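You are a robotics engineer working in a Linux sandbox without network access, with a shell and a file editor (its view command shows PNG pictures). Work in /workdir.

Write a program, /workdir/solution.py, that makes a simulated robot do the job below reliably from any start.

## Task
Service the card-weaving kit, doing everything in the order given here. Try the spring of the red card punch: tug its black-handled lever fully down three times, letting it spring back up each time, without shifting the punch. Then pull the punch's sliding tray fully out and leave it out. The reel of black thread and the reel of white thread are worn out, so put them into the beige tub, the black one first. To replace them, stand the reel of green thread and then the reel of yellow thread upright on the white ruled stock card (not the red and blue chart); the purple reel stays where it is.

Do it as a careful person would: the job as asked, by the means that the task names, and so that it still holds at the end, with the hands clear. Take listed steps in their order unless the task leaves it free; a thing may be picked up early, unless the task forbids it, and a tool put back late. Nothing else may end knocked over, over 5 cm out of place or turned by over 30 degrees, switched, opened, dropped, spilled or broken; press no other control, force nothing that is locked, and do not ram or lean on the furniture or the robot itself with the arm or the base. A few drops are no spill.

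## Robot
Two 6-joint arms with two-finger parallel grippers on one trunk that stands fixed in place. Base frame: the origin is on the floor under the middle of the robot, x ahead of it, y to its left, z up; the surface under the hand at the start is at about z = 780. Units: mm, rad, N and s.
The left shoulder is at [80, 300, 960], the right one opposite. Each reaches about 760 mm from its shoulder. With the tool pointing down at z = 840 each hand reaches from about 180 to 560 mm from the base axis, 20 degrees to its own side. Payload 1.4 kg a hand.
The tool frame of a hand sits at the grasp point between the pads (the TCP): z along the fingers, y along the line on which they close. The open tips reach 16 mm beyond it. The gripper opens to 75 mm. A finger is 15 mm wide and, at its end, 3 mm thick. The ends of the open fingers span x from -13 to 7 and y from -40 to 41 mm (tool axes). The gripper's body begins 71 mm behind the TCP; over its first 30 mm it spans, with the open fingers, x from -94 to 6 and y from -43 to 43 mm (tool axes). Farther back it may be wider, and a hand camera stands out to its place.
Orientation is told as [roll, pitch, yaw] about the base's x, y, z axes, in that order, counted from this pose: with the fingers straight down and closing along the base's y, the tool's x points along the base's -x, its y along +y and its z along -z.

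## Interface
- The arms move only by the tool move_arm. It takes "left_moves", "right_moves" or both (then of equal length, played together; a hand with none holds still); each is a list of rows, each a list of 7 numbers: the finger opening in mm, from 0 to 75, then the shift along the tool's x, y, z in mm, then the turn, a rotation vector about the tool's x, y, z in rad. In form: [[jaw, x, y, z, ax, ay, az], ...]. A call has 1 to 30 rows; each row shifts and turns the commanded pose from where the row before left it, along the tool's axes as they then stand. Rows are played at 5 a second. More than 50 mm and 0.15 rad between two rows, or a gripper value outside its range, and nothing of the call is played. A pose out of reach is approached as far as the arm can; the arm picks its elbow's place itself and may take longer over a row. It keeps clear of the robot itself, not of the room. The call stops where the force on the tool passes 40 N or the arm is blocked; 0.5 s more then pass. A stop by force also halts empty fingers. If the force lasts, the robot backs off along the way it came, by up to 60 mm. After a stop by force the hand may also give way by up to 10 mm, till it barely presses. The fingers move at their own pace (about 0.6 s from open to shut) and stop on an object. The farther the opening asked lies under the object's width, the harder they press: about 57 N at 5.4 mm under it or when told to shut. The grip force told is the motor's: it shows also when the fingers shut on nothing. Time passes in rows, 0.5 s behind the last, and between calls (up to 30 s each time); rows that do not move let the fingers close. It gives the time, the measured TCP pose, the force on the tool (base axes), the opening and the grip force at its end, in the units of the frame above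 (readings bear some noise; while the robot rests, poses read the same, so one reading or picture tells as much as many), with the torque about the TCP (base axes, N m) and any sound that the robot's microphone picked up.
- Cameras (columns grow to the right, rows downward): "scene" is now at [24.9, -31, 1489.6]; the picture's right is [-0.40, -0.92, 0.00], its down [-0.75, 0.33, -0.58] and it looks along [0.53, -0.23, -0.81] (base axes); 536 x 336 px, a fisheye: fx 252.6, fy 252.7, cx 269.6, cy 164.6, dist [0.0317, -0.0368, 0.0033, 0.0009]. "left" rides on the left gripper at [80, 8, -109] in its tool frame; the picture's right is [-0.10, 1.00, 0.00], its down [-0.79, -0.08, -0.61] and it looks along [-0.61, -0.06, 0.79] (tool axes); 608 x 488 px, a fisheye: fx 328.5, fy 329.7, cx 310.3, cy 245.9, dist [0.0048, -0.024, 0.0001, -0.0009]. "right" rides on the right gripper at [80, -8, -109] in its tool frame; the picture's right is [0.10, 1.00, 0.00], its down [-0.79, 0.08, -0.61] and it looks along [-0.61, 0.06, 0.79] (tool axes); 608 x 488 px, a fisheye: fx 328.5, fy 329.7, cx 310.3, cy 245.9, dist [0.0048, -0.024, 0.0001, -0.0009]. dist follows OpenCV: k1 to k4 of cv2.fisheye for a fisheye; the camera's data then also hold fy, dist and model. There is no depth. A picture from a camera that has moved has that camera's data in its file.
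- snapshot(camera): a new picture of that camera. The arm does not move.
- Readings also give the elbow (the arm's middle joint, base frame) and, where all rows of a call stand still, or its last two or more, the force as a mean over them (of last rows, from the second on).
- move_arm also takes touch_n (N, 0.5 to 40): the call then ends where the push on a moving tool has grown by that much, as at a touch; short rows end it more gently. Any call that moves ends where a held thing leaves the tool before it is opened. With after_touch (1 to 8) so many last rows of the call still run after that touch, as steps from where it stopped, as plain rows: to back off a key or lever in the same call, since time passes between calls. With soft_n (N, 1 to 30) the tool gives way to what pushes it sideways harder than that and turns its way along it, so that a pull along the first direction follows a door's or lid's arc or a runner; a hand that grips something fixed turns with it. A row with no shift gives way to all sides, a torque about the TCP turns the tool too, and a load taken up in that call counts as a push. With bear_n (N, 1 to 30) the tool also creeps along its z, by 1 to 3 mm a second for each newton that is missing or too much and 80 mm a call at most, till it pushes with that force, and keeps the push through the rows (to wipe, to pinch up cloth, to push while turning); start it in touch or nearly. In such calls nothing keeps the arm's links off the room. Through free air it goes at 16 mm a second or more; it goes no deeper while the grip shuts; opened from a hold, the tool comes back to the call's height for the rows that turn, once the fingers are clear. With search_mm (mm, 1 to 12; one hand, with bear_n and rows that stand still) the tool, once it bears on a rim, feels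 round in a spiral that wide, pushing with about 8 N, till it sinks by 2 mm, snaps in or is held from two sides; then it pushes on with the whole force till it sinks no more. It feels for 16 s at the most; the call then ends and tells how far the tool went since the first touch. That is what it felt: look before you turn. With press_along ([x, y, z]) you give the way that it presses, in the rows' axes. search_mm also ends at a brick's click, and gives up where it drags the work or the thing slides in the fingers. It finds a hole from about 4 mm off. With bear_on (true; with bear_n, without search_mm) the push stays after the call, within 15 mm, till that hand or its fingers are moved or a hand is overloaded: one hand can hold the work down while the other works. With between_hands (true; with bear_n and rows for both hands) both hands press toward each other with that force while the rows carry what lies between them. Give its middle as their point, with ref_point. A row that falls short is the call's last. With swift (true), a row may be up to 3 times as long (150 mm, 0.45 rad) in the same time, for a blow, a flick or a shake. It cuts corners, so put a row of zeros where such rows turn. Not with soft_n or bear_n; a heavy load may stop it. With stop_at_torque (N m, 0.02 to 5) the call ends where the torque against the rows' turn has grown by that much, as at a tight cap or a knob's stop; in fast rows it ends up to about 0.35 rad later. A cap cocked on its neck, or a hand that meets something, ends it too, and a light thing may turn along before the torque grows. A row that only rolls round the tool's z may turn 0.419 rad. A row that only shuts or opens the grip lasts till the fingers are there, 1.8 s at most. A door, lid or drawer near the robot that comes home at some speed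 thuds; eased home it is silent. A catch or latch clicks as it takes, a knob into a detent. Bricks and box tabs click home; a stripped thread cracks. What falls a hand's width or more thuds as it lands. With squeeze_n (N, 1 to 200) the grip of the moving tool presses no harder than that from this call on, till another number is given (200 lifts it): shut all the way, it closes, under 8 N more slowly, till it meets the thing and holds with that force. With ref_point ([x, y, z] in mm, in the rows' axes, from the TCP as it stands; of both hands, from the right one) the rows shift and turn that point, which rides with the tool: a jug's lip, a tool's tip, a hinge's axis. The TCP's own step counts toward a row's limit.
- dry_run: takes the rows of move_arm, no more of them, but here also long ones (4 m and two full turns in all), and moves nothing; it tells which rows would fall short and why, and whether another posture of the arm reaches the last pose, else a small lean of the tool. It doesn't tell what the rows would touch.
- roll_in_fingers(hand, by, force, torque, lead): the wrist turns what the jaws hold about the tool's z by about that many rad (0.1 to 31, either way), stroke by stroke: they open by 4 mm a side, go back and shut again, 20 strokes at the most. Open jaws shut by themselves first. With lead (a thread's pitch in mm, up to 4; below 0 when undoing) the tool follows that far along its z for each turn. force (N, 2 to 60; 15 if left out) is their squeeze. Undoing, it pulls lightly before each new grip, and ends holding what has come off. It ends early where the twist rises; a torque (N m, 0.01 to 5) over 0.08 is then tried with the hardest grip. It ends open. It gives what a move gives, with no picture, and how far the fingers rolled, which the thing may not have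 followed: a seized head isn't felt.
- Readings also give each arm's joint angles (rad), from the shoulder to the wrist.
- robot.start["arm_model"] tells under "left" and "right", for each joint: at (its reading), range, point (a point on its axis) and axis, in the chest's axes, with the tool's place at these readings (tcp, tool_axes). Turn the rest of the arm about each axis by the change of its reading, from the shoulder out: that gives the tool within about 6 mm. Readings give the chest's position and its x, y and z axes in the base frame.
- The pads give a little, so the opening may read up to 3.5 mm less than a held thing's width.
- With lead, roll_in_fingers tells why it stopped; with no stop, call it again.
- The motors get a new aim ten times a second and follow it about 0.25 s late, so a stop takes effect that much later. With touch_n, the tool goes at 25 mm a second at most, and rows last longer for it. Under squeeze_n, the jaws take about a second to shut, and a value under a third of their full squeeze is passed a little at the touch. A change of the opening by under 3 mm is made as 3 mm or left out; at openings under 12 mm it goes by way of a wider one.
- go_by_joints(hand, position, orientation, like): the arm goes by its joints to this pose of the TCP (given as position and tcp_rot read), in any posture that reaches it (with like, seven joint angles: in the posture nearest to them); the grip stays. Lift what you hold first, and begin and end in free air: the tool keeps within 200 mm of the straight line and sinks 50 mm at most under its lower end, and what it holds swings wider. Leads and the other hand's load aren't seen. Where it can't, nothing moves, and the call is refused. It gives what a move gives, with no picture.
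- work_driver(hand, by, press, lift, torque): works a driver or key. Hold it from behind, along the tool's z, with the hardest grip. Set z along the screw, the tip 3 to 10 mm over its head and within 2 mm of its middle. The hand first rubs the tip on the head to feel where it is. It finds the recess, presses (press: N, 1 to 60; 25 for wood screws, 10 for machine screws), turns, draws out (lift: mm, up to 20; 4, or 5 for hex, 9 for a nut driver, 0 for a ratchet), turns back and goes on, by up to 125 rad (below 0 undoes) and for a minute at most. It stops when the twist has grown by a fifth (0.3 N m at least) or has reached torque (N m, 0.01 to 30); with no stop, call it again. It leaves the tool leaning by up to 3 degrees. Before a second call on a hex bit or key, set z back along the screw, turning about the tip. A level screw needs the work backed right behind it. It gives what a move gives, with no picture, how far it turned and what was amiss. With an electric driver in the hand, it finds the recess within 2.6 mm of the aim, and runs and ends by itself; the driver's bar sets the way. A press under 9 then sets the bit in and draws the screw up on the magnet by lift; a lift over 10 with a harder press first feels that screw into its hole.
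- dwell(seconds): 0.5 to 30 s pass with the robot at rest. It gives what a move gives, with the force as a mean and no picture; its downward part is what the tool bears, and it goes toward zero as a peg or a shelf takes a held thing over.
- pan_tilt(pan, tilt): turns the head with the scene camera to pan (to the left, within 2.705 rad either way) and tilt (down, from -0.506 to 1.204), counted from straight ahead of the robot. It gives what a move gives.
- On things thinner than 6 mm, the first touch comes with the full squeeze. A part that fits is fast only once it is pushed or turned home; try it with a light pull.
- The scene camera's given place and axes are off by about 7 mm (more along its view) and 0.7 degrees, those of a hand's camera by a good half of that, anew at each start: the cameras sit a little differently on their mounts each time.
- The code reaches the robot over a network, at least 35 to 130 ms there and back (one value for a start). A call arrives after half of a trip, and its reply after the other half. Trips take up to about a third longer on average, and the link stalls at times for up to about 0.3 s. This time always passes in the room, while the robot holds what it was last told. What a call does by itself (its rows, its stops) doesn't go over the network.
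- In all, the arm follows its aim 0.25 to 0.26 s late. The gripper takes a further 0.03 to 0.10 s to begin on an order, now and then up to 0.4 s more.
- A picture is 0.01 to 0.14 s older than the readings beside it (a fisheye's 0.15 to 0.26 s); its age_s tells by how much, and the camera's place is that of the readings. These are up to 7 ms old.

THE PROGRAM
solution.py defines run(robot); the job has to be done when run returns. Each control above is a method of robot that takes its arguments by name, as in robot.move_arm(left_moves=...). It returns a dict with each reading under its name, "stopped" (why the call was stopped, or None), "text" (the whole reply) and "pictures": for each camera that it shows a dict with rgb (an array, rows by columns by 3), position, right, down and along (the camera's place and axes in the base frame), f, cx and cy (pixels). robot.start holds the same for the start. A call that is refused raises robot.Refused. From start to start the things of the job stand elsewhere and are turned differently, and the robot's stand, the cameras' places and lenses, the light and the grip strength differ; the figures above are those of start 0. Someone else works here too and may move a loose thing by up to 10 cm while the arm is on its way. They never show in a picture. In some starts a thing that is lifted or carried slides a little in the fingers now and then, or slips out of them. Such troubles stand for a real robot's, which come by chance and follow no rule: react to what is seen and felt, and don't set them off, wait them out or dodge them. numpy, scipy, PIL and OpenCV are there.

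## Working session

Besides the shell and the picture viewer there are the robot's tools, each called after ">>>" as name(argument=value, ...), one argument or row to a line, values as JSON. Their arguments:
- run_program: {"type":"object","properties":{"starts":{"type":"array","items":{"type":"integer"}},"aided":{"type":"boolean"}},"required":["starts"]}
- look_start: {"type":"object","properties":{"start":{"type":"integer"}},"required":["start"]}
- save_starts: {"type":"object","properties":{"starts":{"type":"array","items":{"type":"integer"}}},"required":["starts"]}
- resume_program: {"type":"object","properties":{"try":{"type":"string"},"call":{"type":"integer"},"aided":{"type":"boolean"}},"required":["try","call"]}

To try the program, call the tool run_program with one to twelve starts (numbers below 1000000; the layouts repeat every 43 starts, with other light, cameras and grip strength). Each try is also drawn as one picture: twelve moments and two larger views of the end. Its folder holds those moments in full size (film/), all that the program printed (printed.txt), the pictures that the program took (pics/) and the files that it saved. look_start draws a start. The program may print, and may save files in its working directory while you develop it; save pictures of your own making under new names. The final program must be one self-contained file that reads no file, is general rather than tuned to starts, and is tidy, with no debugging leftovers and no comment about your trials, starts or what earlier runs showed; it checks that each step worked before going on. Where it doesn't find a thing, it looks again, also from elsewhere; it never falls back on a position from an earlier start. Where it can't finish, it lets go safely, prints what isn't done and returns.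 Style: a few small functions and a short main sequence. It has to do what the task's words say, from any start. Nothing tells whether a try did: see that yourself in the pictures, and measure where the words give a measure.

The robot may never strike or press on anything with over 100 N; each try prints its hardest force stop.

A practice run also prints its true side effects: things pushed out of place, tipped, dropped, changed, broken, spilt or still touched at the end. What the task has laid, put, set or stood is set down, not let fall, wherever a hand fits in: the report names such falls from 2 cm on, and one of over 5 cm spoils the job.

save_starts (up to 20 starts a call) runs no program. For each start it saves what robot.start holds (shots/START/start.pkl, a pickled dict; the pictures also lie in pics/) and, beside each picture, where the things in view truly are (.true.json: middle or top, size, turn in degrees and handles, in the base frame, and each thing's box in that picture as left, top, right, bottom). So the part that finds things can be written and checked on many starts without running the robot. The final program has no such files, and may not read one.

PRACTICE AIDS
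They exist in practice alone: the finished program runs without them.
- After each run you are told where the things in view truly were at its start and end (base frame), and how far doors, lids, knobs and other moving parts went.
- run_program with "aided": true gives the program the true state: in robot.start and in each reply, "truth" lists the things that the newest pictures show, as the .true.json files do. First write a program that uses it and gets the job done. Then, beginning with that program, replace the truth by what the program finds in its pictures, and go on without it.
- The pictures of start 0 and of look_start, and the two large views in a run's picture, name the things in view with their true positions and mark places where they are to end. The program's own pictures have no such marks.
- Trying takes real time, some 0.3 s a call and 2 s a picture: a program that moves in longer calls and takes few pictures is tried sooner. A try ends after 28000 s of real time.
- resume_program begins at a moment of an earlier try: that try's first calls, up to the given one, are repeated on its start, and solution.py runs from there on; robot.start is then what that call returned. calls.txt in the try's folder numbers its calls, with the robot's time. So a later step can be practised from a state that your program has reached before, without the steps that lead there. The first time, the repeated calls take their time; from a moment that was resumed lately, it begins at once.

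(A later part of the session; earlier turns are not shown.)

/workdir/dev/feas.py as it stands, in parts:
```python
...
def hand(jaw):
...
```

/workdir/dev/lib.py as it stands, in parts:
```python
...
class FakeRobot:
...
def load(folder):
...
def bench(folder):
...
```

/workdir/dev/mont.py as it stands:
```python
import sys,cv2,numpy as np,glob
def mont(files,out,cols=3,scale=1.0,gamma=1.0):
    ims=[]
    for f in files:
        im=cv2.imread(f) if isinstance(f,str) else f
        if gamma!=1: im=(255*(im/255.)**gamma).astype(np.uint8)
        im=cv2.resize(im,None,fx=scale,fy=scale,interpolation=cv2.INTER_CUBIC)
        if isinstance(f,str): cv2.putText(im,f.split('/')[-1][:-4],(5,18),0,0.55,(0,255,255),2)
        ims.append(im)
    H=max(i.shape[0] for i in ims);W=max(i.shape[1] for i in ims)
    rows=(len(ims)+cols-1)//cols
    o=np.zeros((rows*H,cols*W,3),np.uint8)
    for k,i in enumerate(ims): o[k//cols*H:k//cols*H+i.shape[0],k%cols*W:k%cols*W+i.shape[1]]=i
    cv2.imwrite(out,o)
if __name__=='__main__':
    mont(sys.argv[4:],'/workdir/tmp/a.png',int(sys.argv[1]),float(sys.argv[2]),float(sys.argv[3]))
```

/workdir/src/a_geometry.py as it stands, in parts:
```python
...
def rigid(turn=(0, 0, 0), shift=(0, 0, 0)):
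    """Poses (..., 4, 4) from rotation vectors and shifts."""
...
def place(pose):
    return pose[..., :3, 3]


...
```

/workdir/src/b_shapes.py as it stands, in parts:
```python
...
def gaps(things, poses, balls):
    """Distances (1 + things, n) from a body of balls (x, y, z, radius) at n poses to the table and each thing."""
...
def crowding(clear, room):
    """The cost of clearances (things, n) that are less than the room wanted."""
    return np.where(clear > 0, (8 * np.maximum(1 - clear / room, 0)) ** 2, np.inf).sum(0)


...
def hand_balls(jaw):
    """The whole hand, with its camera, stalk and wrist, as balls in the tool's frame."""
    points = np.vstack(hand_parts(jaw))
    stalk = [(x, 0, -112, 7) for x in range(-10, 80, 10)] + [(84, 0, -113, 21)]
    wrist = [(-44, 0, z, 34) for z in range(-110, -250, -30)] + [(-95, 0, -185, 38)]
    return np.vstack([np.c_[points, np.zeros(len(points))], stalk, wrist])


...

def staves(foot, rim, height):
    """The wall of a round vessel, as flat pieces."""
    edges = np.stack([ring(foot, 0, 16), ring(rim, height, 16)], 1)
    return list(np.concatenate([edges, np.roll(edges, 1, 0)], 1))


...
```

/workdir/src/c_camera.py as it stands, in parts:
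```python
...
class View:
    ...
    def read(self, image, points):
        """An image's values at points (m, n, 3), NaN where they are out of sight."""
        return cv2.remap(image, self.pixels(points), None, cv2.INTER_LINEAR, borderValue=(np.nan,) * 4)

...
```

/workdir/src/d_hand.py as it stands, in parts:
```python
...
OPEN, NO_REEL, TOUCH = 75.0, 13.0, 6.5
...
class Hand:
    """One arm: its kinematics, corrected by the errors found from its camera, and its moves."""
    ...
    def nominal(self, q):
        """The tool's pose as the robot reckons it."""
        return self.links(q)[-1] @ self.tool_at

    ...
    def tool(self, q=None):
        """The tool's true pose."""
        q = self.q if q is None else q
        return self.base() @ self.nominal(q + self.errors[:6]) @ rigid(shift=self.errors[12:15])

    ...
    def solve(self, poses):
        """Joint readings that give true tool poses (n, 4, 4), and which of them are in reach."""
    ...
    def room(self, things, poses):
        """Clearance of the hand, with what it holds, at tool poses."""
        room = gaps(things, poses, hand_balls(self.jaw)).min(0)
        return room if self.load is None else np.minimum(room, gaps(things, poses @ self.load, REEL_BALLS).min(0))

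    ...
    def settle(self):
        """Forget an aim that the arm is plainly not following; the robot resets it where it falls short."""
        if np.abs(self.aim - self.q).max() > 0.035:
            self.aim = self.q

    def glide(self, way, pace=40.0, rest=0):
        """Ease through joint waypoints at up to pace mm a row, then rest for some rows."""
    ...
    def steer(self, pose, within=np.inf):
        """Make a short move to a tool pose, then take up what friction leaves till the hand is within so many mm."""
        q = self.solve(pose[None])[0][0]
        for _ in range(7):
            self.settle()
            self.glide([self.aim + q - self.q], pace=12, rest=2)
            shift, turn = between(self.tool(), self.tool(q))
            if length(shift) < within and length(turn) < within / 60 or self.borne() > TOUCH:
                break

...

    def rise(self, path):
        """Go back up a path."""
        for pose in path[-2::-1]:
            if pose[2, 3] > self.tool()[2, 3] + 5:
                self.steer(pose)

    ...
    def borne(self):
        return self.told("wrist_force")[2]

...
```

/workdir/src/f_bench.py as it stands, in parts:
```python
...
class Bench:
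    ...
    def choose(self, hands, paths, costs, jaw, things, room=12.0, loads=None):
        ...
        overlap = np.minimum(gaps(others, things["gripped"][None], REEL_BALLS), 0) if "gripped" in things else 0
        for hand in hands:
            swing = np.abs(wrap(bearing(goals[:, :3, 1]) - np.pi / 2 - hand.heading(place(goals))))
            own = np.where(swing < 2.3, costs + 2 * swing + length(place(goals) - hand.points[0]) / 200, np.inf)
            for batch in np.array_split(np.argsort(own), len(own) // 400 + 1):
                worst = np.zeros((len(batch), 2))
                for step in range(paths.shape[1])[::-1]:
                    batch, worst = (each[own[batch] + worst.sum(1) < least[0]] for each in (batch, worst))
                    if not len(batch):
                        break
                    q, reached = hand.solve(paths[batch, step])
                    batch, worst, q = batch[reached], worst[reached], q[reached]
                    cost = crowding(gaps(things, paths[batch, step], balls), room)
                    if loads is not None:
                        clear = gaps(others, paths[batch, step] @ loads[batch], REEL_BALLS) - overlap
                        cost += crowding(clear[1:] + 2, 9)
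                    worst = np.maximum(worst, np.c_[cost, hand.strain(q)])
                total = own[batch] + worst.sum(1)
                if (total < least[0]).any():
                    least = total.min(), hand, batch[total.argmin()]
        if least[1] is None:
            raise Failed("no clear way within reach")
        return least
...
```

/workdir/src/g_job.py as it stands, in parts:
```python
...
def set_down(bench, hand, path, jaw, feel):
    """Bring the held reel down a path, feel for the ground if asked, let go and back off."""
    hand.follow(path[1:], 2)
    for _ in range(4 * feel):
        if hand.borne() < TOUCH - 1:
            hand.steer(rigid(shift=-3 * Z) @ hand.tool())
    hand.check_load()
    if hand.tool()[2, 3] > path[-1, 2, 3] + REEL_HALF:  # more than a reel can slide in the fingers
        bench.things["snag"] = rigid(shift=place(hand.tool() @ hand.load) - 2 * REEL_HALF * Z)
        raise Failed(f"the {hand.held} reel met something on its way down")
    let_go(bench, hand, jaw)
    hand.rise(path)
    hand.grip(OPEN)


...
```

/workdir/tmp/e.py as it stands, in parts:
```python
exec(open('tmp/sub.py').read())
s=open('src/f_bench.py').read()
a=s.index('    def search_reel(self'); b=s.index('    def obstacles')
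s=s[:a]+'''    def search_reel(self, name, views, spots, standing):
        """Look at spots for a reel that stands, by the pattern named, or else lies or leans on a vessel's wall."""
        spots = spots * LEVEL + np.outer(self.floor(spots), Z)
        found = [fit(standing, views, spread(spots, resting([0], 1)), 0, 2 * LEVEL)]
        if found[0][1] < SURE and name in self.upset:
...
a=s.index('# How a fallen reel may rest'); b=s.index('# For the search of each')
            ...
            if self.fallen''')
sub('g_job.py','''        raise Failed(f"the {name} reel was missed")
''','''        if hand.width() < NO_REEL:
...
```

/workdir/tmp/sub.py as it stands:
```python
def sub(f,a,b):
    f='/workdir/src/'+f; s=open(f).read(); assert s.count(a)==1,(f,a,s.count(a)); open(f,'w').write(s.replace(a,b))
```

```bash
cd /workdir; awk '/== DROP yellow/{f=1} f' runs/066_start108/log.txt | grep -v "^   view" | cut -c1-200 | grep -v "withdraw" | grep -v "fit known \(green\|purple\|white\|black\)" | head -150
```

```text
== DROP yellow 1 5
#333 618s move_reel>put>approach>steer>_drop r n1 [482.6 -68.8 847. ] y1 t15 l0 F[-5.3 -4.3  0.4] w26.2 g16.8 in hand [-2.9 -3.1  1.7] tilt 1/1 foot 814
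#334 621s move_reel>put>approach>steer>_drop>_drop r n12 [483.3 -69.7 860.1] y-9 t18 l-32 F[-6.9 -9.  -1.2] w26.2 g16.1 in hand [-4.  -3.9  3.6] tilt 32/32 foot 823
#335 622s move_reel>put>approach>steer>_drop r n3 [483.3 -69.7 860.1] y-9 t18 l-32 F[-3.5 -5.8  0.5] w34.1 g0.0 in hand [16. 16. 56.] tilt 91/32 foot 777
#336 626s move_reel>put>approach>steer>_drop r n4 [483.7 -69.4 860.6] y-10 t19 l-32 F[-4.3 -4.7 -0.3] w0.0 g31.0 in hand [16.7 16.  56.3] tilt 91/32 foot 777
#338 630s recover>let_go>grip>_drop r n5 [483.7 -69.4 860.6] y-10 t19 l-32 F[-4.3 -4.9 -0.4] w46.0 g0.1
#344 641s move_reel>arrived>inspect>view_point>travel>_drop r n8 [430.6 -69.7 929.3] y8 t19 l0 F[5.6 4.9 1.1] w46.0 g0.1
#346 picture 51 right move_reel>arrived>inspect>refresh>look>view
   fit card v1 n1 [483.2 -24.8 780. ] yaw103 up1.00 s0.89 moved [0.3 1.3 0. ] 0.1s
   fit dish v1 n1 [632.4 -69.8 780. ] yaw0 up1.00 s0.77 moved [1.5 0.7 0. ] 0.1s
   fit known yellow v1 n1 [497.6 -80.  801.5] yaw0 up1.00 s0.66 moved [ 6.8 -7.6  0. ] 0.1s
#347 645s move_reel>arrived>inspect>view_point>travel>_drop r n4 [ 448.5 -104.2  963.2] y4 t15 l0 F[ 0.9  2.1 -0.6] w46.0 g0.2
#349 picture 52 right move_reel>arrived>inspect>refresh>look>view
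   fit card v1 n1 [483.  -26.6 780. ] yaw102 up1.00 s0.88 moved [-0.1 -1.8  0. ] 0.0s
   fit known yellow v1 n1 [505.3 -80.2 801.5] yaw0 up1.00 s0.61 moved [ 7.7 -0.2  0. ] 0.1s
   fit yellow v2 n7976 [497.6 -80.1 801.5] yaw0 up1.00 s0.46 moved [ 0. -0.  0.] 0.2s
   fit fallen yellow v2 n103688 [494.5 -86.6 794. ] yaw115 up0.00 s0.84 moved [-3.1 -6.5 -7.5] 0.8s
   fit fallen yellow v2 n24672 [ 649.7 -241.3  809.8] yaw-140 up0.92 s0.42 moved [ 152.1 -161.2    8.3] 0.3s
   fit known yellow v2 n24672 [664.1 -93.4 814.2] yaw-137 up0.86 s0.34 moved [166.5 -13.4  12.7] 0.2s
#350 652s move_reel>arrived>find_top>view_point>travel>_drop r n13 [ 514.2 -193.8  905.8] y87 t39 l-0 F[-5.6  0.6  0.7] w46.0 g0.0
#352 picture 53 right move_reel>arrived>find_top>refresh>look>view
   fit dish v1 n1 [633.2 -72.3 780. ] yaw0 up1.00 s0.77 moved [ 2.2 -1.7  0. ] 0.1s
   fit fallen yellow v3 n1 [494.9 -86.4 794. ] yaw114 up0.00 s0.89 moved [0.3 0.2 0. ] 0.2s
   fit yellow v3 n7991 [497.4 -79.6 801.5] yaw0 up1.00 s0.43 moved [2.9 7.  7.5] 0.3s
   fit fallen yellow v3 n103883 [494.9 -86.2 794. ] yaw114 up0.00 s0.87 moved [0.4 0.4 0. ] 1.1s
   fit fallen yellow v3 n24576 [ 649.2 -241.6  811.9] yaw-176 up0.86 s0.43 moved [ 154.7 -155.    17.9] 0.3s
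   fit known yellow v3 n24576 [ 653.1 -230.1  808.4] yaw172 up0.86 s0.31 moved [ 158.6 -143.5   14.4] 0.2s
   plan_pick ['yellow', 'card'] right [ 499.4 -107.7  853.7] y-94 t-40 l0 .. [ 504.5 -108.8  801.7] y-93 t-40 l0 .. [ 504.5 -108.8  801.7] y-93 t-40 l0 0.3s
#353 663s move_reel>pick>approach>travel>_drop r n27 [ 500.4 -108.1  857.8] y-93 t-40 l1 F[-13.2  -1.    1.4] w46.0 g0.1
#354 664s move_reel>pick>approach>grip>_drop r n5 [ 501.6 -110.2  856.9] y-93 t-40 l1 F[-5.7 -2.4  1. ] w46.0 g0.0
#355 666s move_reel>pick>approach>steer>_drop r n5 [ 499.5 -107.5  853.8] y-94 t-40 l-0 F[-1.6  0.1 -0.2] w46.0 g0.0
#357 picture 54 right move_reel>pick>approach>refresh>look>view
   fit known punch v1 n1 [674.3 167.2 780. ] yaw1 up1.00 s0.76 moved [1.2 1.  0. ] 0.0s
   fit card v1 n1 [483.3 -27.3 780. ] yaw102 up1.00 s0.93 moved [-0.2 -2.7  0. ] 0.0s
   fit dish v1 n1 [633.7 -71.2 780. ] yaw0 up1.00 s0.91 moved [ 2.8 -0.6  0. ] 0.0s
   fit fallen yellow v3 n1 [494.7 -86.9 794. ] yaw113 up-0.00 s0.89 moved [-0.2 -0.5  0. ] 0.1s
   fit yellow v3 n7994 [496.3 -76.1 801.5] yaw0 up1.00 s0.40 moved [ 1.5 10.3  7.5] 0.2s
   fit fallen yellow v3 n103922 [495.  -88.2 794. ] yaw113 up0.00 s0.87 moved [ 0.2 -1.8  0. ] 1.0s
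   fit fallen yellow v3 n24672 [ 661.4 -168.3  806.2] yaw-92 up0.47 s0.42 moved [166.5 -81.9  12.2] 0.3s
   fit known yellow v3 n24672 [ 665.2 -103.5  808.4] yaw-134 up0.68 s0.31 moved [170.3 -17.2  14.4] 0.2s
#358 672s move_reel>pick>follow>steer>_drop r n6 [ 501.4 -106.8  840. ] y-94 t-40 l0 F[ 0.2 -1.1  1.6] w46.0 g0.1
#359 674s move_reel>pick>follow>steer>_drop r n6 [ 501.  -108.3  818.3] y-94 t-40 l-0 F[-5.6 -0.6  1.1] w46.0 g0.1
#360 676s move_reel>pick>follow>steer>_drop r n6 [ 511.9 -107.3  811.3] y-93 t-39 l2 F[-0.5  1.2  3.5] w46.0 g0.0 MOVED waste tub [4. 1. 0.]
#361 677s move_reel>pick>follow>steer>_drop r n6 [ 512.2 -106.   809.5] y-93 t-39 l3 F[-4.   0.9  4.6] w46.0 g0.1
#362 679s move_reel>pick>follow>steer>_drop r n6 [ 510.3 -108.1  807.6] y-93 t-39 l2 F[-4.9  1.7  6.4] w46.0 g0.1
#363 681s move_reel>pick>follow>steer>_drop r n6 [ 509.2 -108.3  807.2] y-93 t-40 l2 F[-2.7  2.3  7.8] w46.0 g0.0
#364 683s move_reel>pick>grip>_drop r n5 [ 509.4 -108.7  807.2] y-93 t-40 l2 F[-2.4  1.7  7.8] w46.0 g0.0
#365 684s move_reel>pick>rise>steer>_drop r n6 [ 499.9 -111.6  812.8] y-93 t-40 l-2 F[1.5 0.5 6.2] w46.0 g0.1 MOVED waste tub [-3. -3.  5.]
#366 686s move_reel>pick>rise>steer>_drop r n7 [ 490.7 -111.9  819.5] y-94 t-41 l-5 F[-2.   0.5  2.3] w46.0 g0.1 MOVED waste tub [-4. -1.  4.]
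#367 689s move_reel>pick>rise>steer>_drop r n8 [ 490.7 -111.6  835.4] y-94 t-41 l-4 F[ 5.7  0.3 -1.9] w46.0 g0.1 MOVED waste tub [-8. -6. -9.]
#369 693s recover>grip>_drop r n5 [ 490.8 -112.9  836. ] y-94 t-41 l-4 F[ 5.7  0.1 -1.5] w61.8 g0.1
#375 706s move_reel>arrived>inspect>view_point>travel>_drop r n19 [422.9 -58.2 942.5] y-4 t21 l0 F[2.5 1.5 2.1] w61.8 g0.0
#377 picture 55 right move_reel>arrived>inspect>refresh>look>view
   fit card v1 n1 [482.8 -24.8 780. ] yaw103 up1.00 s0.86 moved [-0.5  0.3  0. ] 0.0s
   fit dish v1 n1 [632.4 -71.  780. ] yaw0 up1.00 s0.70 moved [-1.3  0.2  0. ] 0.0s
   fit fallen yellow v1 n1 [488.6 -90.3 794. ] yaw115 up-0.00 s0.84 moved [-6.1 -3.5  0. ] 0.0s
#378 709s move_reel>arrived>inspect>view_point>travel>_drop r n4 [ 449.5 -109.   967.7] y4 t11 l-0 F[-10.3  -4.7  -4.7] w61.8 g0.0
#380 picture 56 right move_reel>arrived>inspect>refresh>look>view
   fit card v1 n1 [481.9 -25.7 780. ] yaw103 up1.00 s0.89 moved [-0.9 -0.9  0. ] 0.0s
   fit fallen yellow v2 n1 [488.1 -89.6 794. ] yaw115 up-0.00 s0.87 moved [-0.5  0.7  0. ] 0.1s
   fit yellow v2 n8020 [486.2 -95.2 801.5] yaw0 up1.00 s0.42 moved [-2.4 -4.9  7.5] 0.2s
   fit fallen yellow v2 n104260 [488.  -89.6 794. ] yaw115 up0.00 s0.82 moved [-0.6  0.7  0. ] 0.6s
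   fit fallen yellow v2 n23616 [ 648.2 -106.3  807.2] yaw-174 up0.40 s0.41 moved [159.6 -15.9  13.2] 0.2s
   fit known yellow v2 n23616 [ 650.9 -109.9  814.7] yaw-139 up0.70 s0.46 moved [162.4 -19.5  20.7] 0.1s
#381 716s move_reel>arrived>find_top>view_point>travel>_drop r n13 [ 507.  -194.2  913.5] y87 t40 l-1 F[-2.6  0.7  0.1] w61.8 g0.1
#383 picture 57 right move_reel>arrived>find_top>refresh>look>view
   fit dish v1 n1 [634.  -71.2 780. ] yaw0 up1.00 s0.74 moved [0.3 0.  0. ] 0.0s
   fit fallen yellow v3 n1 [488.  -89.4 794. ] yaw116 up-0.00 s0.88 moved [-0.   0.2  0. ] 0.1s
   fit yellow v3 n8026 [484.6 -93.1 801.5] yaw0 up1.00 s0.39 moved [-3.4 -3.5  7.5] 0.2s
   fit fallen yellow v3 n104338 [487.9 -89.5 794. ] yaw116 up0.00 s0.85 moved [-0.2  0.1  0. ] 0.9s
   fit fallen yellow v3 n23232 [ 667.2 -188.   810.4] yaw-129 up0.53 s0.53 moved [179.2 -98.4  16.4] 0.3s
   fit known yellow v3 n23232 [ 657.5 -181.   813.7] yaw-73 up0.76 s0.41 moved [169.4 -91.4  19.7] 0.2s
   plan_pick ['yellow', 'card'] right [ 493.  -110.5  853.7] y-94 t-40 l0 .. [ 498.1 -111.7  801.7] y-93 t-40 l0 .. [ 498.1 -111.7  801.7] y-93 t-40 l0 0.2s
#384 726s move_reel>pick>approach>travel>_drop r n27 [ 493.9 -107.4  866.4] y-93 t-40 l2 F[-7.6 -0.8  1.5] w61.8 g0.1
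#385 728s move_reel>pick>approach>grip>_drop r n5 [ 494.4 -109.5  864.3] y-93 t-40 l2 F[-0.7 -1.   0.9] w46.9 g0.1
#386 730s move_reel>pick>approach>steer>_drop r n5 [ 491.9 -109.4  855.9] y-94 t-40 l0 F[-6.4 -0.2  1.2] w46.9 g0.0
#388 picture 58 right move_reel>pick>approach>refresh>look>view
   fit known punch v1 n1 [674.1 165.  780. ] yaw1 up1.00 s0.75 moved [ 1.  -1.3  0. ] 0.0s
   fit card v1 n1 [482.9 -27.1 780. ] yaw102 up1.00 s0.92 moved [ 0.6 -3.2  0. ] 0.0s
   fit dish v1 n1 [633.7 -70.5 780. ] yaw0 up1.00 s0.89 moved [0.  0.7 0. ] 0.0s
   fit fallen yellow v3 n1 [487.7 -89.4 794. ] yaw117 up-0.00 s0.89 moved [-0.3 -0.   0. ] 0.1s
   fit yellow v3 n7949 [489.4 -77.3 801.5] yaw0 up1.00 s0.43 moved [ 1.4 12.1  7.5] 0.2s
   fit fallen yellow v3 n103337 [487.7 -89.2 794. ] yaw118 up0.00 s0.87 moved [-0.3  0.2  0. ] 1.0s
   fit fallen yellow v3 n22032 [ 667.7 -185.4  808.4] yaw-141 up0.47 s0.50 moved [179.7 -96.   14.4] 0.3s
   fit known yellow v3 n22032 [ 656.6 -104.4  808.7] yaw-137 up0.81 s0.28 moved [168.6 -15.   14.7] 0.2s
#389 735s move_reel>pick>follow>steer>_drop r n6 [ 494.7 -109.4  837.2] y-94 t-40 l-0 F[ 0.4 -0.3  1.9] w46.9 g0.1
#390 737s move_reel>pick>follow>steer>_drop r n6 [ 495.4 -111.2  818.5] y-94 t-40 l-1 F[-3.1  0.5  1.1] w46.9 g0.0
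#391 739s move_reel>pick>follow>steer>_drop r n6 [ 502.3 -109.4  811.8] y-93 t-40 l2 F[-6.4  0.   3.2] w46.9 g0.0 MOVED waste tub [ 3.  1. -1.]
#392 740s move_reel>pick>follow>steer>_drop r n5 [ 504.8 -109.6  808.6] y-93 t-39 l2 F[-6.2  1.5  5.2] w46.9 g0.1 MOVED waste tub [ 2. -1.  0.]
#393 742s move_reel>pick>follow>steer>_drop r n6 [ 505.5 -109.5  807.7] y-93 t-39 l2 F[-3.2  1.7  6.4] w46.9 g0.0 MOVED waste tub [2. 0. 0.]
#394 744s move_reel>pick>follow>steer>_drop r n6 [ 505.5 -110.4  806.2] y-93 t-39 l3 F[4.1 3.  6.7] w46.9 g0.0
#395 746s move_reel>pick>grip>_drop r n5 [ 505.5 -110.4  806.2] y-93 t-39 l3 F[3.3 1.2 7.2] w46.9 g0.0
#396 748s move_reel>pick>rise>steer>_drop r n6 [ 490.1 -114.7  813.8] y-94 t-40 l-2 F[1.9 1.8 5.7] w46.9 g0.1 MOVED waste tub [-7. -3.  7.]
#397 749s move_reel>pick>rise>steer>_drop r n6 [ 485.6 -114.8  817.8] y-94 t-41 l-4 F[ 1.1 -0.7  1.4] w46.9 g0.1 MOVED waste tub [-1. -1.  2.]
#398 752s move_reel>pick>rise>steer>_drop r n8 [ 484.7 -112.8  836.3] y-94 t-41 l-4 F[ 3.6  0.3 -2.9] w46.9 g0.0 MOVED waste tub [-3.  0. -8.]
#400 756s recover>grip>_drop r n5 [ 486.3 -114.3  838.3] y-94 t-41 l-3 F[ 4.3  0.3 -0.6] w62.9 g0.1
#406 767s inspect>view_point>travel>park>travel>_drop r n13 [ 286.4 -404.4  992.2] y-0 t5 l1 F[ 4.9 -2.9  2.6] w62.9 g0.0
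#407 770s inspect>view_point>travel>_drop l n12 [548.  187.7 976.6] y3 t31 l-1 F[-7.3  2.  -3.3] w75.0 g0.0
#409 picture 59 left inspect>refresh>look>view
   fit known punch v1 n1 [674.3 166.3 780. ] yaw1 up1.00 s0.89 moved [1.3 0.1 0. ] 0.0s
#410 775s inspect>view_point>travel>park>travel>_drop l n12 [286.8 405.8 991.5] y0 t6 l-1 F[4.1 0.5 1.4] w75.0 g0.1
#411 779s inspect>view_point>travel>_drop r n14 [558.4 -97.5 942.9] y-2 t26 l0 F[-12.5  -6.9  -5.5] w62.9 g0.1
#413 picture 60 right inspect>refresh>look>view
   fit card v1 n1 [483.  -25.9 780. ] yaw102 up1.00 s0.91 moved [ 1.1 -2.   0. ] 0.0s
   fit dish v1 n1 [633.  -69.5 780. ] yaw0 up1.00 s0.86 moved [-0.7  1.7  0. ] 0.0s
#414 783s inspect>view_point>travel>_drop r n8 [ 594.2 -313.8  955.8] y51 t35 l0 F[-9.2  1.5 -4.9] w62.9 g0.0
#416 picture 61 right inspect>refresh>look>view
   fit tub v1 n1 [ 670.3 -218.1  780. ] yaw0 up1.00 s0.77 moved [-13.1 -10.3   0. ] 0.1s
   fit fallen black v1 n5187 [ 688.3 -257.2  798. ] yaw169 up0.00 s0.44 moved [ 29.6 -34.3  -1.4] 0.0s
   fit fallen black v1 n19152 [ 686.5 -256.9  809.5] yaw-34 up0.57 s0.47 moved [ 27.8 -34.   10. ] 0.1s
   fit fallen white v1 n4108 [ 703.  -203.7  805.5] yaw-170 up-1.00 s0.34 moved [ 24.3 -17.2   0. ] 0.1s
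   fit fallen white v1 n15168 [ 681.2 -185.5  815.1] yaw34 up0.75 s0.51 moved [2.4 1.  9.6] 0.1s
   fit fallen yellow v1 n1 [485.  -86.5 794. ] yaw112 up-0.00 s0.73 moved [-2.7  2.9  0. ] 0.1s
#417 789s inspect>view_point>travel>_drop r n10 [423.6 -58.9 939.1] y-3 t20 l0 F[7.7 3.9 2.1] w62.9 g0.0
#419 picture 62 right inspect>refresh>look>view
   fit card v1 n1 [483.2 -25.7 780. ] yaw103 up1.00 s0.91 moved [0.2 0.1 0. ] 0.0s
   fit dish v1 n1 [632.4 -70.4 780. ] yaw0 up1.00 s0.69 moved [-0.6 -0.9  0. ] 0.0s
   fit fallen yellow v1 n1 [485.3 -90.  794. ] yaw108 up-0.00 s0.84 moved [ 0.4 -3.4  0. ] 0.1s
#420 792s move_reel>arrived>inspect>view_point>travel>_drop r n3 [434.1 -53.8 951.4] y-3 t16 l0 F[-7.7 -5.8 -2.4] w62.9 g0.1
#422 picture 63 right move_reel>arrived>inspect>refresh>look>view
   fit card v1 n1 [482.  -26.2 780. ] yaw103 up1.00 s0.91 moved [-1.2 -0.5  0. ] 0.0s
   fit dish v1 n1 [631.5 -70.3 780. ] yaw0 up1.00 s0.72 moved [-1.5 -0.8  0. ] 0.1s
   fit fallen yellow v1 n1 [484.3 -90.  794. ] yaw106 up-0.00 s0.83 moved [-1. -0.  0.] 0.1s
#423 796s move_reel>arrived>inspect>view_point>travel>_drop r n4 [ 445.5 -109.7  969.2] y4 t12 l0 F[-2.7 -0.7 -1.6] w62.9 g0.1
#425 picture 64 right move_reel>arrived>inspect>refresh>look>view
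   fit card v1 n1 [482.4 -26.3 780. ] yaw102 up1.00 s0.89 moved [ 0.4 -0.1  0. ] 0.0s
   fit dish v1 n1 [632.1 -71.7 780. ] yaw0 up1.00 s0.73 moved [-0.8 -2.2  0. ] 0.0s
   fit fallen yellow v3 n1 [484.6 -90.  794. ] yaw106 up-0.00 s0.89 moved [0.5 0.4 0. ] 0.1s
   fit yellow v3 n7912 [492.4 -91.  801.5] yaw0 up1.00 s0.43 moved [ 8.3 -0.6  7.5] 0.2s
   fit fallen yellow v3 n102856 [484.7 -90.  794. ] yaw107 up0.00 s0.86 moved [0.6 0.5 0. ] 0.9s
   fit fallen yellow v3 n22944 [ 657.8 -103.3  803.5] yaw158 up0.34 s0.42 moved [173.7 -12.8   9.5] 0.3s
   fit known yellow v3 n22944 [ 656.5 -104.9  812.2] yaw-126 up0.71 s0.43 moved [172.4 -14.5  18.2] 0.2s
#426 804s move_reel>arrived>find_top>view_point>travel>_drop r n13 [ 503.7 -197.2  913. ] y87 t40 l-1 F[-3.   0.1 -0.8] w62.9 g0.0
#428 picture 65 right move_reel>arrived>find_top>refresh>look>view
   fit dish v1 n1 [633.1 -74.2 780. ] yaw0 up1.00 s0.74 moved [ 0.2 -4.7  0. ] 0.0s
   fit fallen yellow v3 n1 [484.7 -89.9 794. ] yaw107 up-0.00 s0.89 moved [0.1 0.1 0. ] 0.1s
   fit yellow v3 n7907 [493.3 -89.6 801.5] yaw0 up1.00 s0.39 moved [8.7 0.5 7.5] 0.2s
   fit fallen yellow v3 n102791 [484.6 -89.7 794. ] yaw108 up0.00 s0.86 moved [-0.   0.3  0. ] 1.0s
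   fit fallen yellow v3 n22896 [ 656.2 -176.3  811.8] yaw-108 up0.22 s0.48 moved [171.6 -86.3  17.8] 0.3s
   fit known yellow v3 n22896 [ 656.  -183.   810.3] yaw-50 up0.64 s0.41 moved [171.4 -93.   16.3] 0.2s
   plan_pick ['yellow', 'card'] right [ 487.2 -112.   853.7] y-94 t-40 l0 .. [ 492.3 -113.2  801.7] y-93 t-40 l0 .. [ 492.3 -113.2  801.7] y-93 t-40 l0 0.3s
#429 814s move_reel>pick>approach>travel>_drop r n27 [ 488.4 -110.1  868.5] y-94 t-40 l2 F[-0.9 -1.5  1.1] w62.9 g0.0
#430 816s move_reel>pick>approach>grip>_drop r n5 [ 489.3 -112.1  866.8] y-94 t-40 l2 F[-1.4  0.   1.4] w44.9 g0.0
#431 818s move_reel>pick>approach>steer>_drop r n6 [ 487.6 -111.7  855.1] y-94 t-40 l0 F[ 0.4 -0.6  1.3] w44.9 g0.1
#433 picture 66 right move_reel>pick>approach>refresh>look>view
   fit known punch v1 n1 [674.9 167.8 780. ] yaw1 up1.00 s0.76 moved [0.6 1.5 0. ] 0.0s
   fit card v1 n1 [483.2 -27.5 780. ] yaw102 up1.00 s0.92 moved [ 0.6 -1.8  0. ] 0.0s
   fit dish v1 n1 [633.8 -70.2 780. ] yaw0 up1.00 s0.90 moved [0.7 3.9 0. ] 0.0s
   fit fallen yellow v3 n1 [484.9 -90.4 794. ] yaw107 up-0.00 s0.91 moved [ 0.1 -0.4  0. ] 0.1s
   fit yellow v3 n7976 [484.2 -78.7 801.5] yaw0 up1.00 s0.42 moved [-0.5 11.2  7.5] 0.2s
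```

```bash
cd /workdir; cat > tmp/w1.py <<'E'
exec(open('dev/lib.py').read())
np.set_printoptions(precision=0,suppress=True,linewidth=200)
for f in sorted(glob.glob('runs/06[0-26]_start*')):
    if not os.path.exists(f+'/bench.pkl'): continue
    d=pickle.load(open(f+'/bench.pkl','rb')); P=d['plays']; H={s:Hand(FakeRobot(d['start']),s) for s in ('left','right')}
    for i,p in enumerate(P):
        if 'set_down>let_go' in p['where']:
            h=H[p['side']]; k=0
            while 'set_down' in P[i-1-k]['where']: k+=1
            lag=lambda p: place(h.nominal(p['aim']))-place(h.nominal(p['q']))
            mv=lambda a,b: place(h.nominal(b['q']))-place(h.nominal(a['q']))
            print(f[5:],p['n'],k,'lag before',lag(P[i-1]),'F',P[i-1]['F'][2],'grip move',mv(P[i-1],p),'lag',lag(p),'next lag',lag(P[i+1]), 'settled' if any(np.abs(x['aim']-x['q']).max()>0.035 for x in P[i-k:i+1]) else '')
E
python3 tmp/w1.py
```

```text
060_start92 220 7 lag before [-2.  0. -5.] F 2.1 grip move [0. 0. 0.] lag [-2. -0. -5.] next lag [-0.  1.  8.] 
060_start92 338 7 lag before [ 2.  1. -3.] F 0.3 grip move [-0. -1. -1.] lag [ 2.  2. -2.] next lag [2. 2. 7.] 
060_start92 388 8 lag before [ -1.   5. -16.] F 3.7 grip move [-1. -0. -0.] lag [ -1.   5. -16.] next lag [ 4. -4. 25.] settled
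060_start92 434 8 lag before [ -3.  -0. -11.] F 4.8 grip move [-3. -1. -5.] lag [-1.  1. -5.] next lag [ 3.  3. 11.] settled
060_start93 213 6 lag before [ 1. -1.  4.] F 0.3 grip move [-0. -1.  0.] lag [ 1. -0.  4.] next lag [ 1. -1. 19.] settled
060_start93 258 8 lag before [-3.  2.  1.] F 0.8 grip move [-1. -0. -2.] lag [-3.  2.  4.] next lag [-2.  3. 14.] settled
060_start93 305 7 lag before [ -9.  -5. -16.] F 6.8 grip move [-2. -1. -6.] lag [ -7.  -4. -10.] next lag [-1. -2. -0.] settled
060_start93 352 8 lag before [-0.  1. -3.] F 7.2 grip move [  0.  -0. -12.] lag [-1.  1.  9.] next lag [-1.  2. 20.] settled
060_start94 209 7 lag before [ 3.  2. -2.] F 0.0 grip move [0. 1. 1.] lag [ 3.  1. -3.] next lag [-0.  1.  6.] 
060_start94 259 12 lag before [ 2. -0.  8.] F -2.1 grip move [0. 0. 0.] lag [ 2. -0.  8.] next lag [ 1.  1. 10.] 
060_start94 322 11 lag before [ -6.   6. -19.] F 4.7 grip move [ -2.   4. -10.] lag [-4.  2. -9.] next lag [-2. -3.  8.] 
060_start94 365 6 lag before [ -4.  -1. -14.] F 7.4 grip move [-0.  0.  1.] lag [ -3.  -1. -15.] next lag [ 2.  2. 20.] settled
060_start95 221 12 lag before [ 0. -2. 12.] F -1.7 grip move [ 1. -0.  2.] lag [-1. -2. 10.] next lag [-2. -1.  9.] 
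060_start95 272 7 lag before [-1. -4. -3.] F -0.4 grip move [1. 0. 0.] lag [-3. -4. -3.] next lag [-1. -4. 11.] 
060_start95 321 7 lag before [ -1.   2. -21.] F 5.7 grip move [-0.  1.  1.] lag [ -1.   2. -21.] next lag [ 3. -1. 23.] settled
060_start95 367 7 lag before [-2. -2. -8.] F 5.7 grip move [ 0.  0. -2.] lag [-2. -2. -6.] next lag [ 4.  1. 10.] 
060_start97 228 6 lag before [ 1. -3. -8.] F 0.5 grip move [-0.  1.  0.] lag [ 1. -4. -8.] next lag [ 2. -2.  8.] 
060_start97 277 7 lag before [ 2.  1. -8.] F 0.5 grip move [-0. -1.  1.] lag [ 2.  2. -8.] next lag [ 2.  0. 10.] 
060_start97 331 8 lag before [  0.  -5. -11.] F 7.1 grip move [-0.  0.  1.] lag [  0.  -5. -13.] next lag [ 3.  2. 23.] settled
060_start97 378 8 lag before [-1.  1. -3.] F 5.3 grip move [-1. -0.  0.] lag [-0.  1. -3.] next lag [-2.  1. 17.] settled
061_start86 212 9 lag before [-1. -2.  0.] F -1.2 grip move [-1. -1. -1.] lag [-1. -0.  1.] next lag [-1. -1.  9.] 
061_start86 264 11 lag before [ 2. -0.  7.] F -2.3 grip move [0. 0. 1.] lag [ 1. -0.  6.] next lag [-2. -1.  6.] 
061_start86 305 5 lag before [ -2.  -2. -13.] F 5.6 grip move [-3. -1. -8.] lag [ 0. -1. -5.] next lag [2. 1. 6.] 
061_start86 353 8 lag before [ -3.  -2. -15.] F 6.0 grip move [-0. -0. -8.] lag [-3. -1. -7.] next lag [1. 1. 6.] settled
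061_start87 216 8 lag before [-2.  1.  3.] F 0.7 grip move [-1. -0. -0.] lag [-0.  1.  4.] next lag [ 0.  3. 13.] settled
061_start87 263 6 lag before [2. 4. 3.] F -1.0 grip move [0. 0. 0.] lag [2. 4. 3.] next lag [ 2.  5. 14.] 
061_start87 307 6 lag before [-0.  1. -3.] F 5.9 grip move [ 1.  2. -3.] lag [-2. -1. -0.] next lag [ 3.  3. 16.] settled
061_start87 351 9 lag before [ -2.  -6. -15.] F 5.8 grip move [-0. -3. -6.] lag [-1. -3. -9.] next lag [ 4.  4. 10.] 
061_start90 218 12 lag before [-1. -0. -6.] F 2.0 grip move [-0.  1. -1.] lag [-1. -1. -4.] next lag [-0. -2.  9.] 
061_start90 260 6 lag before [-0. -2. -5.] F -0.3 grip move [ 0. -0. -0.] lag [-0. -2. -4.] next lag [-0. -2. 11.] 
061_start90 317 5 lag before [-1.  1. -9.] F 6.4 grip move [-1.  0.  0.] lag [ -0.   1. -10.] next lag [ 3. -1.  3.] 
061_start90 357 5 lag before [ -2.   1. -10.] F 6.6 grip move [-0. -0. -5.] lag [-2.  1. -5.] next lag [ 0. -2.  3.] 
061_start98 218 11 lag before [-1.  3.  2.] F -0.8 grip move [-0.  0. -0.] lag [-1.  3.  2.] next lag [-1.  3. 10.] 
061_start98 277 12 lag before [ 2. -1. 12.] F -1.1 grip move [-1.  0. -2.] lag [ 3. -1. 14.] next lag [ 2. -1. 15.] settled
061_start98 331 8 lag before [-2. -2. -9.] F 5.7 grip move [ 1.  0. -1.] lag [-3. -3. -7.] next lag [ 3. -1. 13.] 
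061_start98 376 10 lag before [ -2.  -4. -14.] F 5.6 grip move [-0. -0. -8.] lag [-1. -4. -6.] next lag [ 4. -1. 14.] 
061_start99 215 12 lag before [ 2. -0.  4.] F -0.9 grip move [ 0. -0.  1.] lag [2. 0. 3.] next lag [1. 2. 1.] settled
061_start99 263 7 lag before [0. 1. 6.] F -0.2 grip move [ 1. -0.  3.] lag [-1.  1.  4.] next lag [ 2.  1. 21.] 
061_start99 313 8 lag before [ -6.   0. -10.] F 3.5 grip move [-1. -2. -5.] lag [-5.  2. -5.] next lag [0. 5. 9.] 
061_start99 355 6 lag before [-3.  1. -9.] F 5.5 grip move [-2. -1. -7.] lag [-1.  2. -2.] next lag [ 0.  5. 11.] 
062_start100 255 6 lag before [ 2.  2. -5.] F -0.2 grip move [-0. -1.  0.] lag [ 2.  3. -5.] next lag [0. 2. 8.] 
062_start100 346 7 lag before [ -2.  -1. -15.] F 4.9 grip move [ 0. -0.  0.] lag [ -2.  -1. -16.] next lag [ 4.  2. 23.] settled
062_start100 390 9 lag before [ -4.  -8. -18.] F 5.8 grip move [-1.  0. -0.] lag [ -3.  -8. -18.] next lag [ 0. -3.  2.] 
062_start101 260 12 lag before [ 1.  3. -2.] F 1.1 grip move [-4. -0. -2.] lag [4. 3. 0.] next lag [14.  4. 27.] settled
062_start101 335 8 lag before [-0.  1. -2.] F 7.1 grip move [-0. -0.  1.] lag [-0.  1. -3.] next lag [-1.  1. 15.] settled
062_start101 382 8 lag before [-1.  1. -3.] F 6.4 grip move [-0. -0.  1.] lag [-0.  1. -4.] next lag [ 0.  2. 16.] settled
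062_start103 272 7 lag before [ 1.  1. -3.] F -0.4 grip move [ 1. -1.  0.] lag [ 0.  2. -3.] next lag [ 2. -0. 13.] 
066_start104 256 6 lag before [-3. -1. -9.] F 0.0 grip move [ 0.  0. -1.] lag [-3. -2. -8.] next lag [-2.  0.  6.] 
066_start104 315 7 lag before [ -5.   1. -15.] F 6.1 grip move [0. 0. 0.] lag [ -5.   1. -15.] next lag [-5.  1.  0.] 
066_start104 396 9 lag before [ -6.   2. -17.] F 4.9 grip move [ 0. -1.  0.] lag [ -6.   2. -18.] next lag [-6.  2. -1.] 
066_start105 260 11 lag before [-7. -0.  0.] F 0.0 grip move [-3.  0. -1.] lag [-4. -0.  1.] next lag [ 1. -0.  8.] 
066_start105 314 8 lag before [ -1.  -6. -10.] F -0.3 grip move [0. 1. 1.] lag [ -1.  -7. -11.] next lag [-0. -5.  0.] 
066_start105 391 5 lag before [-2.  2. -9.] F 6.3 grip move [ 2. -1. -1.] lag [-3.  2. -9.] next lag [-0. -2.  3.] 
066_start105 439 7 lag before [-1.  0. -9.] F 5.7 grip move [-1. -1. -0.] lag [-0.  1. -9.] next lag [-2. -1.  6.] settled
066_start106 258 11 lag before [-2. -1. -7.] F 5.8 grip move [2. 1. 4.] lag [ -4.  -2. -11.] next lag [ 8.  9. 17.] settled
066_start106 385 18 lag before [-1.  1. -1.] F 1.8 grip move [-1. -1. -1.] lag [0. 2. 0.] next lag [ 2.  2. 18.] settled
066_start106 435 6 lag before [ -1.  -2. -15.] F -0.4 grip move [ 0. -0.  1.] lag [ -1.  -2. -16.] next lag [-1. -2. 18.] settled
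066_start106 480 8 lag before [-3.  4. -8.] F 5.7 grip move [3. 0. 0.] lag [-6.  4. -8.] next lag [0. 6. 9.] 
066_start106 580 7 lag before [ -2.  -2. -10.] F 3.3 grip move [ 1. -1.  2.] lag [ -2.  -1. -12.] next lag [-5. -3.  3.] settled
066_start107 251 7 lag before [ -2.  -2. -12.] F 0.5 grip move [-0. -1. -0.] lag [ -2.  -1. -12.] next lag [-1. -1.  3.] 
066_start107 302 8 lag before [-1.  0. -3.] F 4.1 grip move [-3. -1. -9.] lag [2. 1. 6.] next lag [ 6.  3. 18.] settled
066_start107 372 4 lag before [ -3.  -3. -13.] F 5.8 grip move [ 0. -0. -0.] lag [ -4.  -3. -13.] next lag [ 0. -2. -1.] 
066_start108 211 8 lag before [-1. -2. -6.] F -0.2 grip move [ 1. -0. -1.] lag [-2. -2. -5.] next lag [ 0. -1. 13.] 
066_start108 301 8 lag before [-0.  1. -6.] F 6.9 grip move [ 1. -2. -8.] lag [-1.  2.  2.] next lag [ 1. -1. 15.] settled
066_start108 486 7 lag before [ -7.  -5. -11.] F 4.7 grip move [-2. -1. -4.] lag [-5. -4. -7.] next lag [ 2. -1. 11.] 
```

```bash
cd /workdir; cat > tmp/w2.py <<'E'
exec(open('dev/lib.py').read())
b=bench('runs/066_start108'); h=b.H['right']
v=[v for v in b.views if v.log['n']==357][0]; things=v.log['things']
print(place(things['tub']))
for p in b.raw['plays']:
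    if 358<=p['n']<=367:
        q=p['q']; un=h.tool(q*[1,1,1,1,1,0])[None]
        print(p['n'],q, 'hand',gaps({'tub':things['tub']},h.tool(q)[None],hand_balls(46))[1], 'motor',[gaps({'tub':things['tub']},un,np.array([[x,0,z,38.]]))[1] for x,z in((-95,-185),(-95,-150),(-95,-120),(-44,-185))])
print(b.raw['start']['arm_model']['right'])
E
python3 tmp/w2.py; ls runs/066_start108/film
```

```text
[ 683.44 -207.8   780.  ]
358 [0.16 1.06 1.05 1.13 0.95 1.28] hand [34.46] motor [array([37.16], dtype=float32), array([14.26], dtype=float32), array([2.5], dtype=float32), array([72.69], dtype=float32)]
359 [0.15 1.1  1.05 1.1  0.95 1.28] hand [37.41] motor [array([17.16], dtype=float32), array([-1.84], dtype=float32), array([-3.33], dtype=float32), array([58.], dtype=float32)]
360 [0.15 1.13 1.03 1.05 0.95 1.28] hand [27.85] motor [array([11.65], dtype=float32), array([-9.72], dtype=float32), array([-11.45], dtype=float32), array([50.48], dtype=float32)]
361 [0.15 1.14 1.02 1.05 0.95 1.26] hand [26.12] motor [array([9.85], dtype=float32), array([-11.53], dtype=float32), array([-12.46], dtype=float32), array([48.7], dtype=float32)]
362 [0.15 1.13 1.04 1.04 0.95 1.27] hand [29.38] motor [array([9.3], dtype=float32), array([-10.63], dtype=float32), array([-10.04], dtype=float32), array([49.71], dtype=float32)]
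363 [0.15 1.13 1.04 1.05 0.95 1.27] hand [30.7] motor [array([8.63], dtype=float32), array([-10.57], dtype=float32), array([-9.15], dtype=float32), array([49.63], dtype=float32)]
364 [0.15 1.13 1.04 1.05 0.95 1.27] hand [30.71] motor [array([8.75], dtype=float32), array([-10.53], dtype=float32), array([-9.23], dtype=float32), array([49.73], dtype=float32)]
365 [0.14 1.13 1.04 1.11 0.95 1.27] hand [39.93] motor [array([11.91], dtype=float32), array([-4.83], dtype=float32), array([-2.6], dtype=float32), array([54.96], dtype=float32)]
366 [0.14 1.12 1.04 1.17 0.95 1.28] hand [48.23] motor [array([15.77], dtype=float32), array([1.02], dtype=float32), array([3.7], dtype=float32), array([60.16], dtype=float32)]
367 [0.15 1.07 1.05 1.19 0.95 1.28] hand [46.24] motor [array([30.58], dtype=float32), array([11.25], dtype=float32), array([5.51], dtype=float32), array([71.4], dtype=float32)]
{'at': [-0.00489, 0.46705, 0.0, 1.62647, 1.0376, 1.58354, -0.00541], 'range': [[-2.58309, 3.01942], [-1.53589, 2.05949], [0.0, 0.0], [0.03491, 3.05433], [-1.53589, 1.53589], [0.03491, 3.10669], [-2.05949, 2.05949]], 'point': [[60.0, -300.0, -40.9], [80.0, -300.1, 0.0], [80.0, -300.1, 0.0], [198.9, -300.7, 235.7], [441.1, -301.9, 165.4], [481.4, -302.1, 91.8], [442.2, -302.3, 56.1]], 'axis': [[0.0, 0.0, 1.0], [0.0049, 1.0, 0.0], [0.0, 0.0, 0.0], [0.0049, 1.0, 0.0], [0.0049, 1.0, 0.0], [-0.9999, 0.0049, -0.0104], [0.0103, -0.0129, -0.9999]], 'slides': [False, False, False, False, False, False, False], 'tcp': [399.6, -304.0, -75.4], 'tool_axes': [[-0.9999, -0.0005, -0.0103], [-0.0004, 0.9999, -0.0129], [0.0103, -0.0129, -0.9999]]}
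00_0s.png
01_29s.png
02_68s.png
03_108s.png
04_157s.png
05_223s.png
06_315s.png
07_442s.png
08_608s.png
09_716s.png
10_836s.png
11_958s.png
```

```bash
cd /workdir; cat tmp/sub.py; cp -r src tmp/src_066; python3 - <<'E'
exec(open('tmp/sub.py').read())
sub('b_shapes.py','''    """The whole hand, with its camera, stalk and wrist, as balls in the tool's frame."""''','''    """The hand, with its camera, stalk and wrist, as balls in the tool's frame."""''')
sub('b_shapes.py','''range(-110, -250, -30)] + [(-95, 0, -185, 38)]''','''range(-110, -250, -30)]''')
sub('b_shapes.py','''

def staves(''','''WRIST_MOTOR = np.array([[-95.0, 0, -170, 40]])  # a ball in the tool's frame; it does not roll with the last joint


def staves(''')
sub('d_hand.py','''        room = gaps(things, poses, hand_balls(self.jaw)).min(0)''','''        room = gaps(things, poses, np.vstack([hand_balls(self.jaw), WRIST_MOTOR])).min(0)''')
sub('d_hand.py','''        for _ in range(7):
            self.settle()
''','''        for _ in range(7):
            if not self.held:  # else the hand may rest on its load
                self.settle()
''')
sub('d_hand.py','''    def rise(self, path):''','''    def touch_down(self):
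        """Lower what is held till the ground bears it, then take most of the push off."""
        for _ in range(4):
            if self.borne() < TOUCH - 1:
                self.steer(rigid(shift=-3 * Z) @ self.tool())
        self.glide([self.q + (self.aim - self.q) / 3], pace=12)

    def rise(self, path):''')
sub('g_job.py','''    for _ in range(4 * feel):
        if hand.borne() < TOUCH - 1:
            hand.steer(rigid(shift=-3 * Z) @ hand.tool())
''','''    if feel:
        hand.touch_down()
''')
sub('f_bench.py','''                    if not len(batch):
                        break
                    q, reached = hand.solve(paths[batch, step])
                    batch, worst, q = batch[reached], worst[reached], q[reached]
                    cost = crowding(gaps(things, paths[batch, step], balls), room)
''','''                    if not len(batch):
                        break
                    q, reached = hand.solve(paths[batch, step])
                    motor = gaps(things, hand.tool(q * [1, 1, 1, 1, 1, 0]), WRIST_MOTOR)[:, reached]
                    batch, worst, q = batch[reached], worst[reached], q[reached]
                    cost = crowding(np.minimum(gaps(things, paths[batch, step], balls), motor), room)
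''')
E
cat src/*.py | awk 'length>120{print NR": "length": "$0}'; python3 -m pyflakes --version; python3 -m flake8 --version; python3 -m pycodestyle --version
```

```text
def sub(f,a,b):
    f='/workdir/src/'+f; s=open(f).read(); assert s.count(a)==1,(f,a,s.count(a)); open(f,'w').write(s.replace(a,b))
142: 125:     z, across, out = np.vstack([grid(np.arange(16, -72, -4), [0, 1], [0, 1]), grid(np.arange(16, -20, -5), [0.5], [0, 1])]).T
396: 121:                 step = np.linalg.solve(effect @ effect.swapaxes(1, 2) + 25 * np.eye(6), effect @ miss[..., None])[..., 0]
647: 124:         near = np.flatnonzero((length(offset) < 2 * view.range) & (size - offset @ view.pose[:3, 2] > 0.6 * length(offset)))
821: 123:         return fit(pattern, views, spread(spots, about(Z, np.array(turns))), 0.08 * Z * (len(turns) > 1), step / 2 * LEVEL)
1016: 123:         _, hand, index = self.choose(hands, poses[:, None], costs + distance / 50 + 2 * hidden, OPEN, self.things, room=50)
1158: 122:     arcs = bench.things["lever"] @ about(Y, -LEVER_TRAVEL * share) @ rigid(shift=-HANDLE * X) @ holds @ rigid(shift=3 * X)
1183: 124:         lacking = hand.haul(rest @ about(Y, -STROKE) @ np.linalg.inv(rest) @ hand.tool(), thrust * inward - force * up, -up,
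1223: 124:     costs = 6 * np.abs(first - last) + 2 * np.abs(first - 0.7) + 30 * np.abs(swing) + 20 * np.abs(roll) + hurry + height / 4
1335: 128:             carry(rigid(hand.heading(middle) * Z, middle), spots), (spots[:, 2] / 5) ** 2 - np.minimum(np.abs(spots[:, 1]), 19))
python3.13: No module named pyflakes
python3.13: No module named flake8
python3.13: No module named pycodestyle
```

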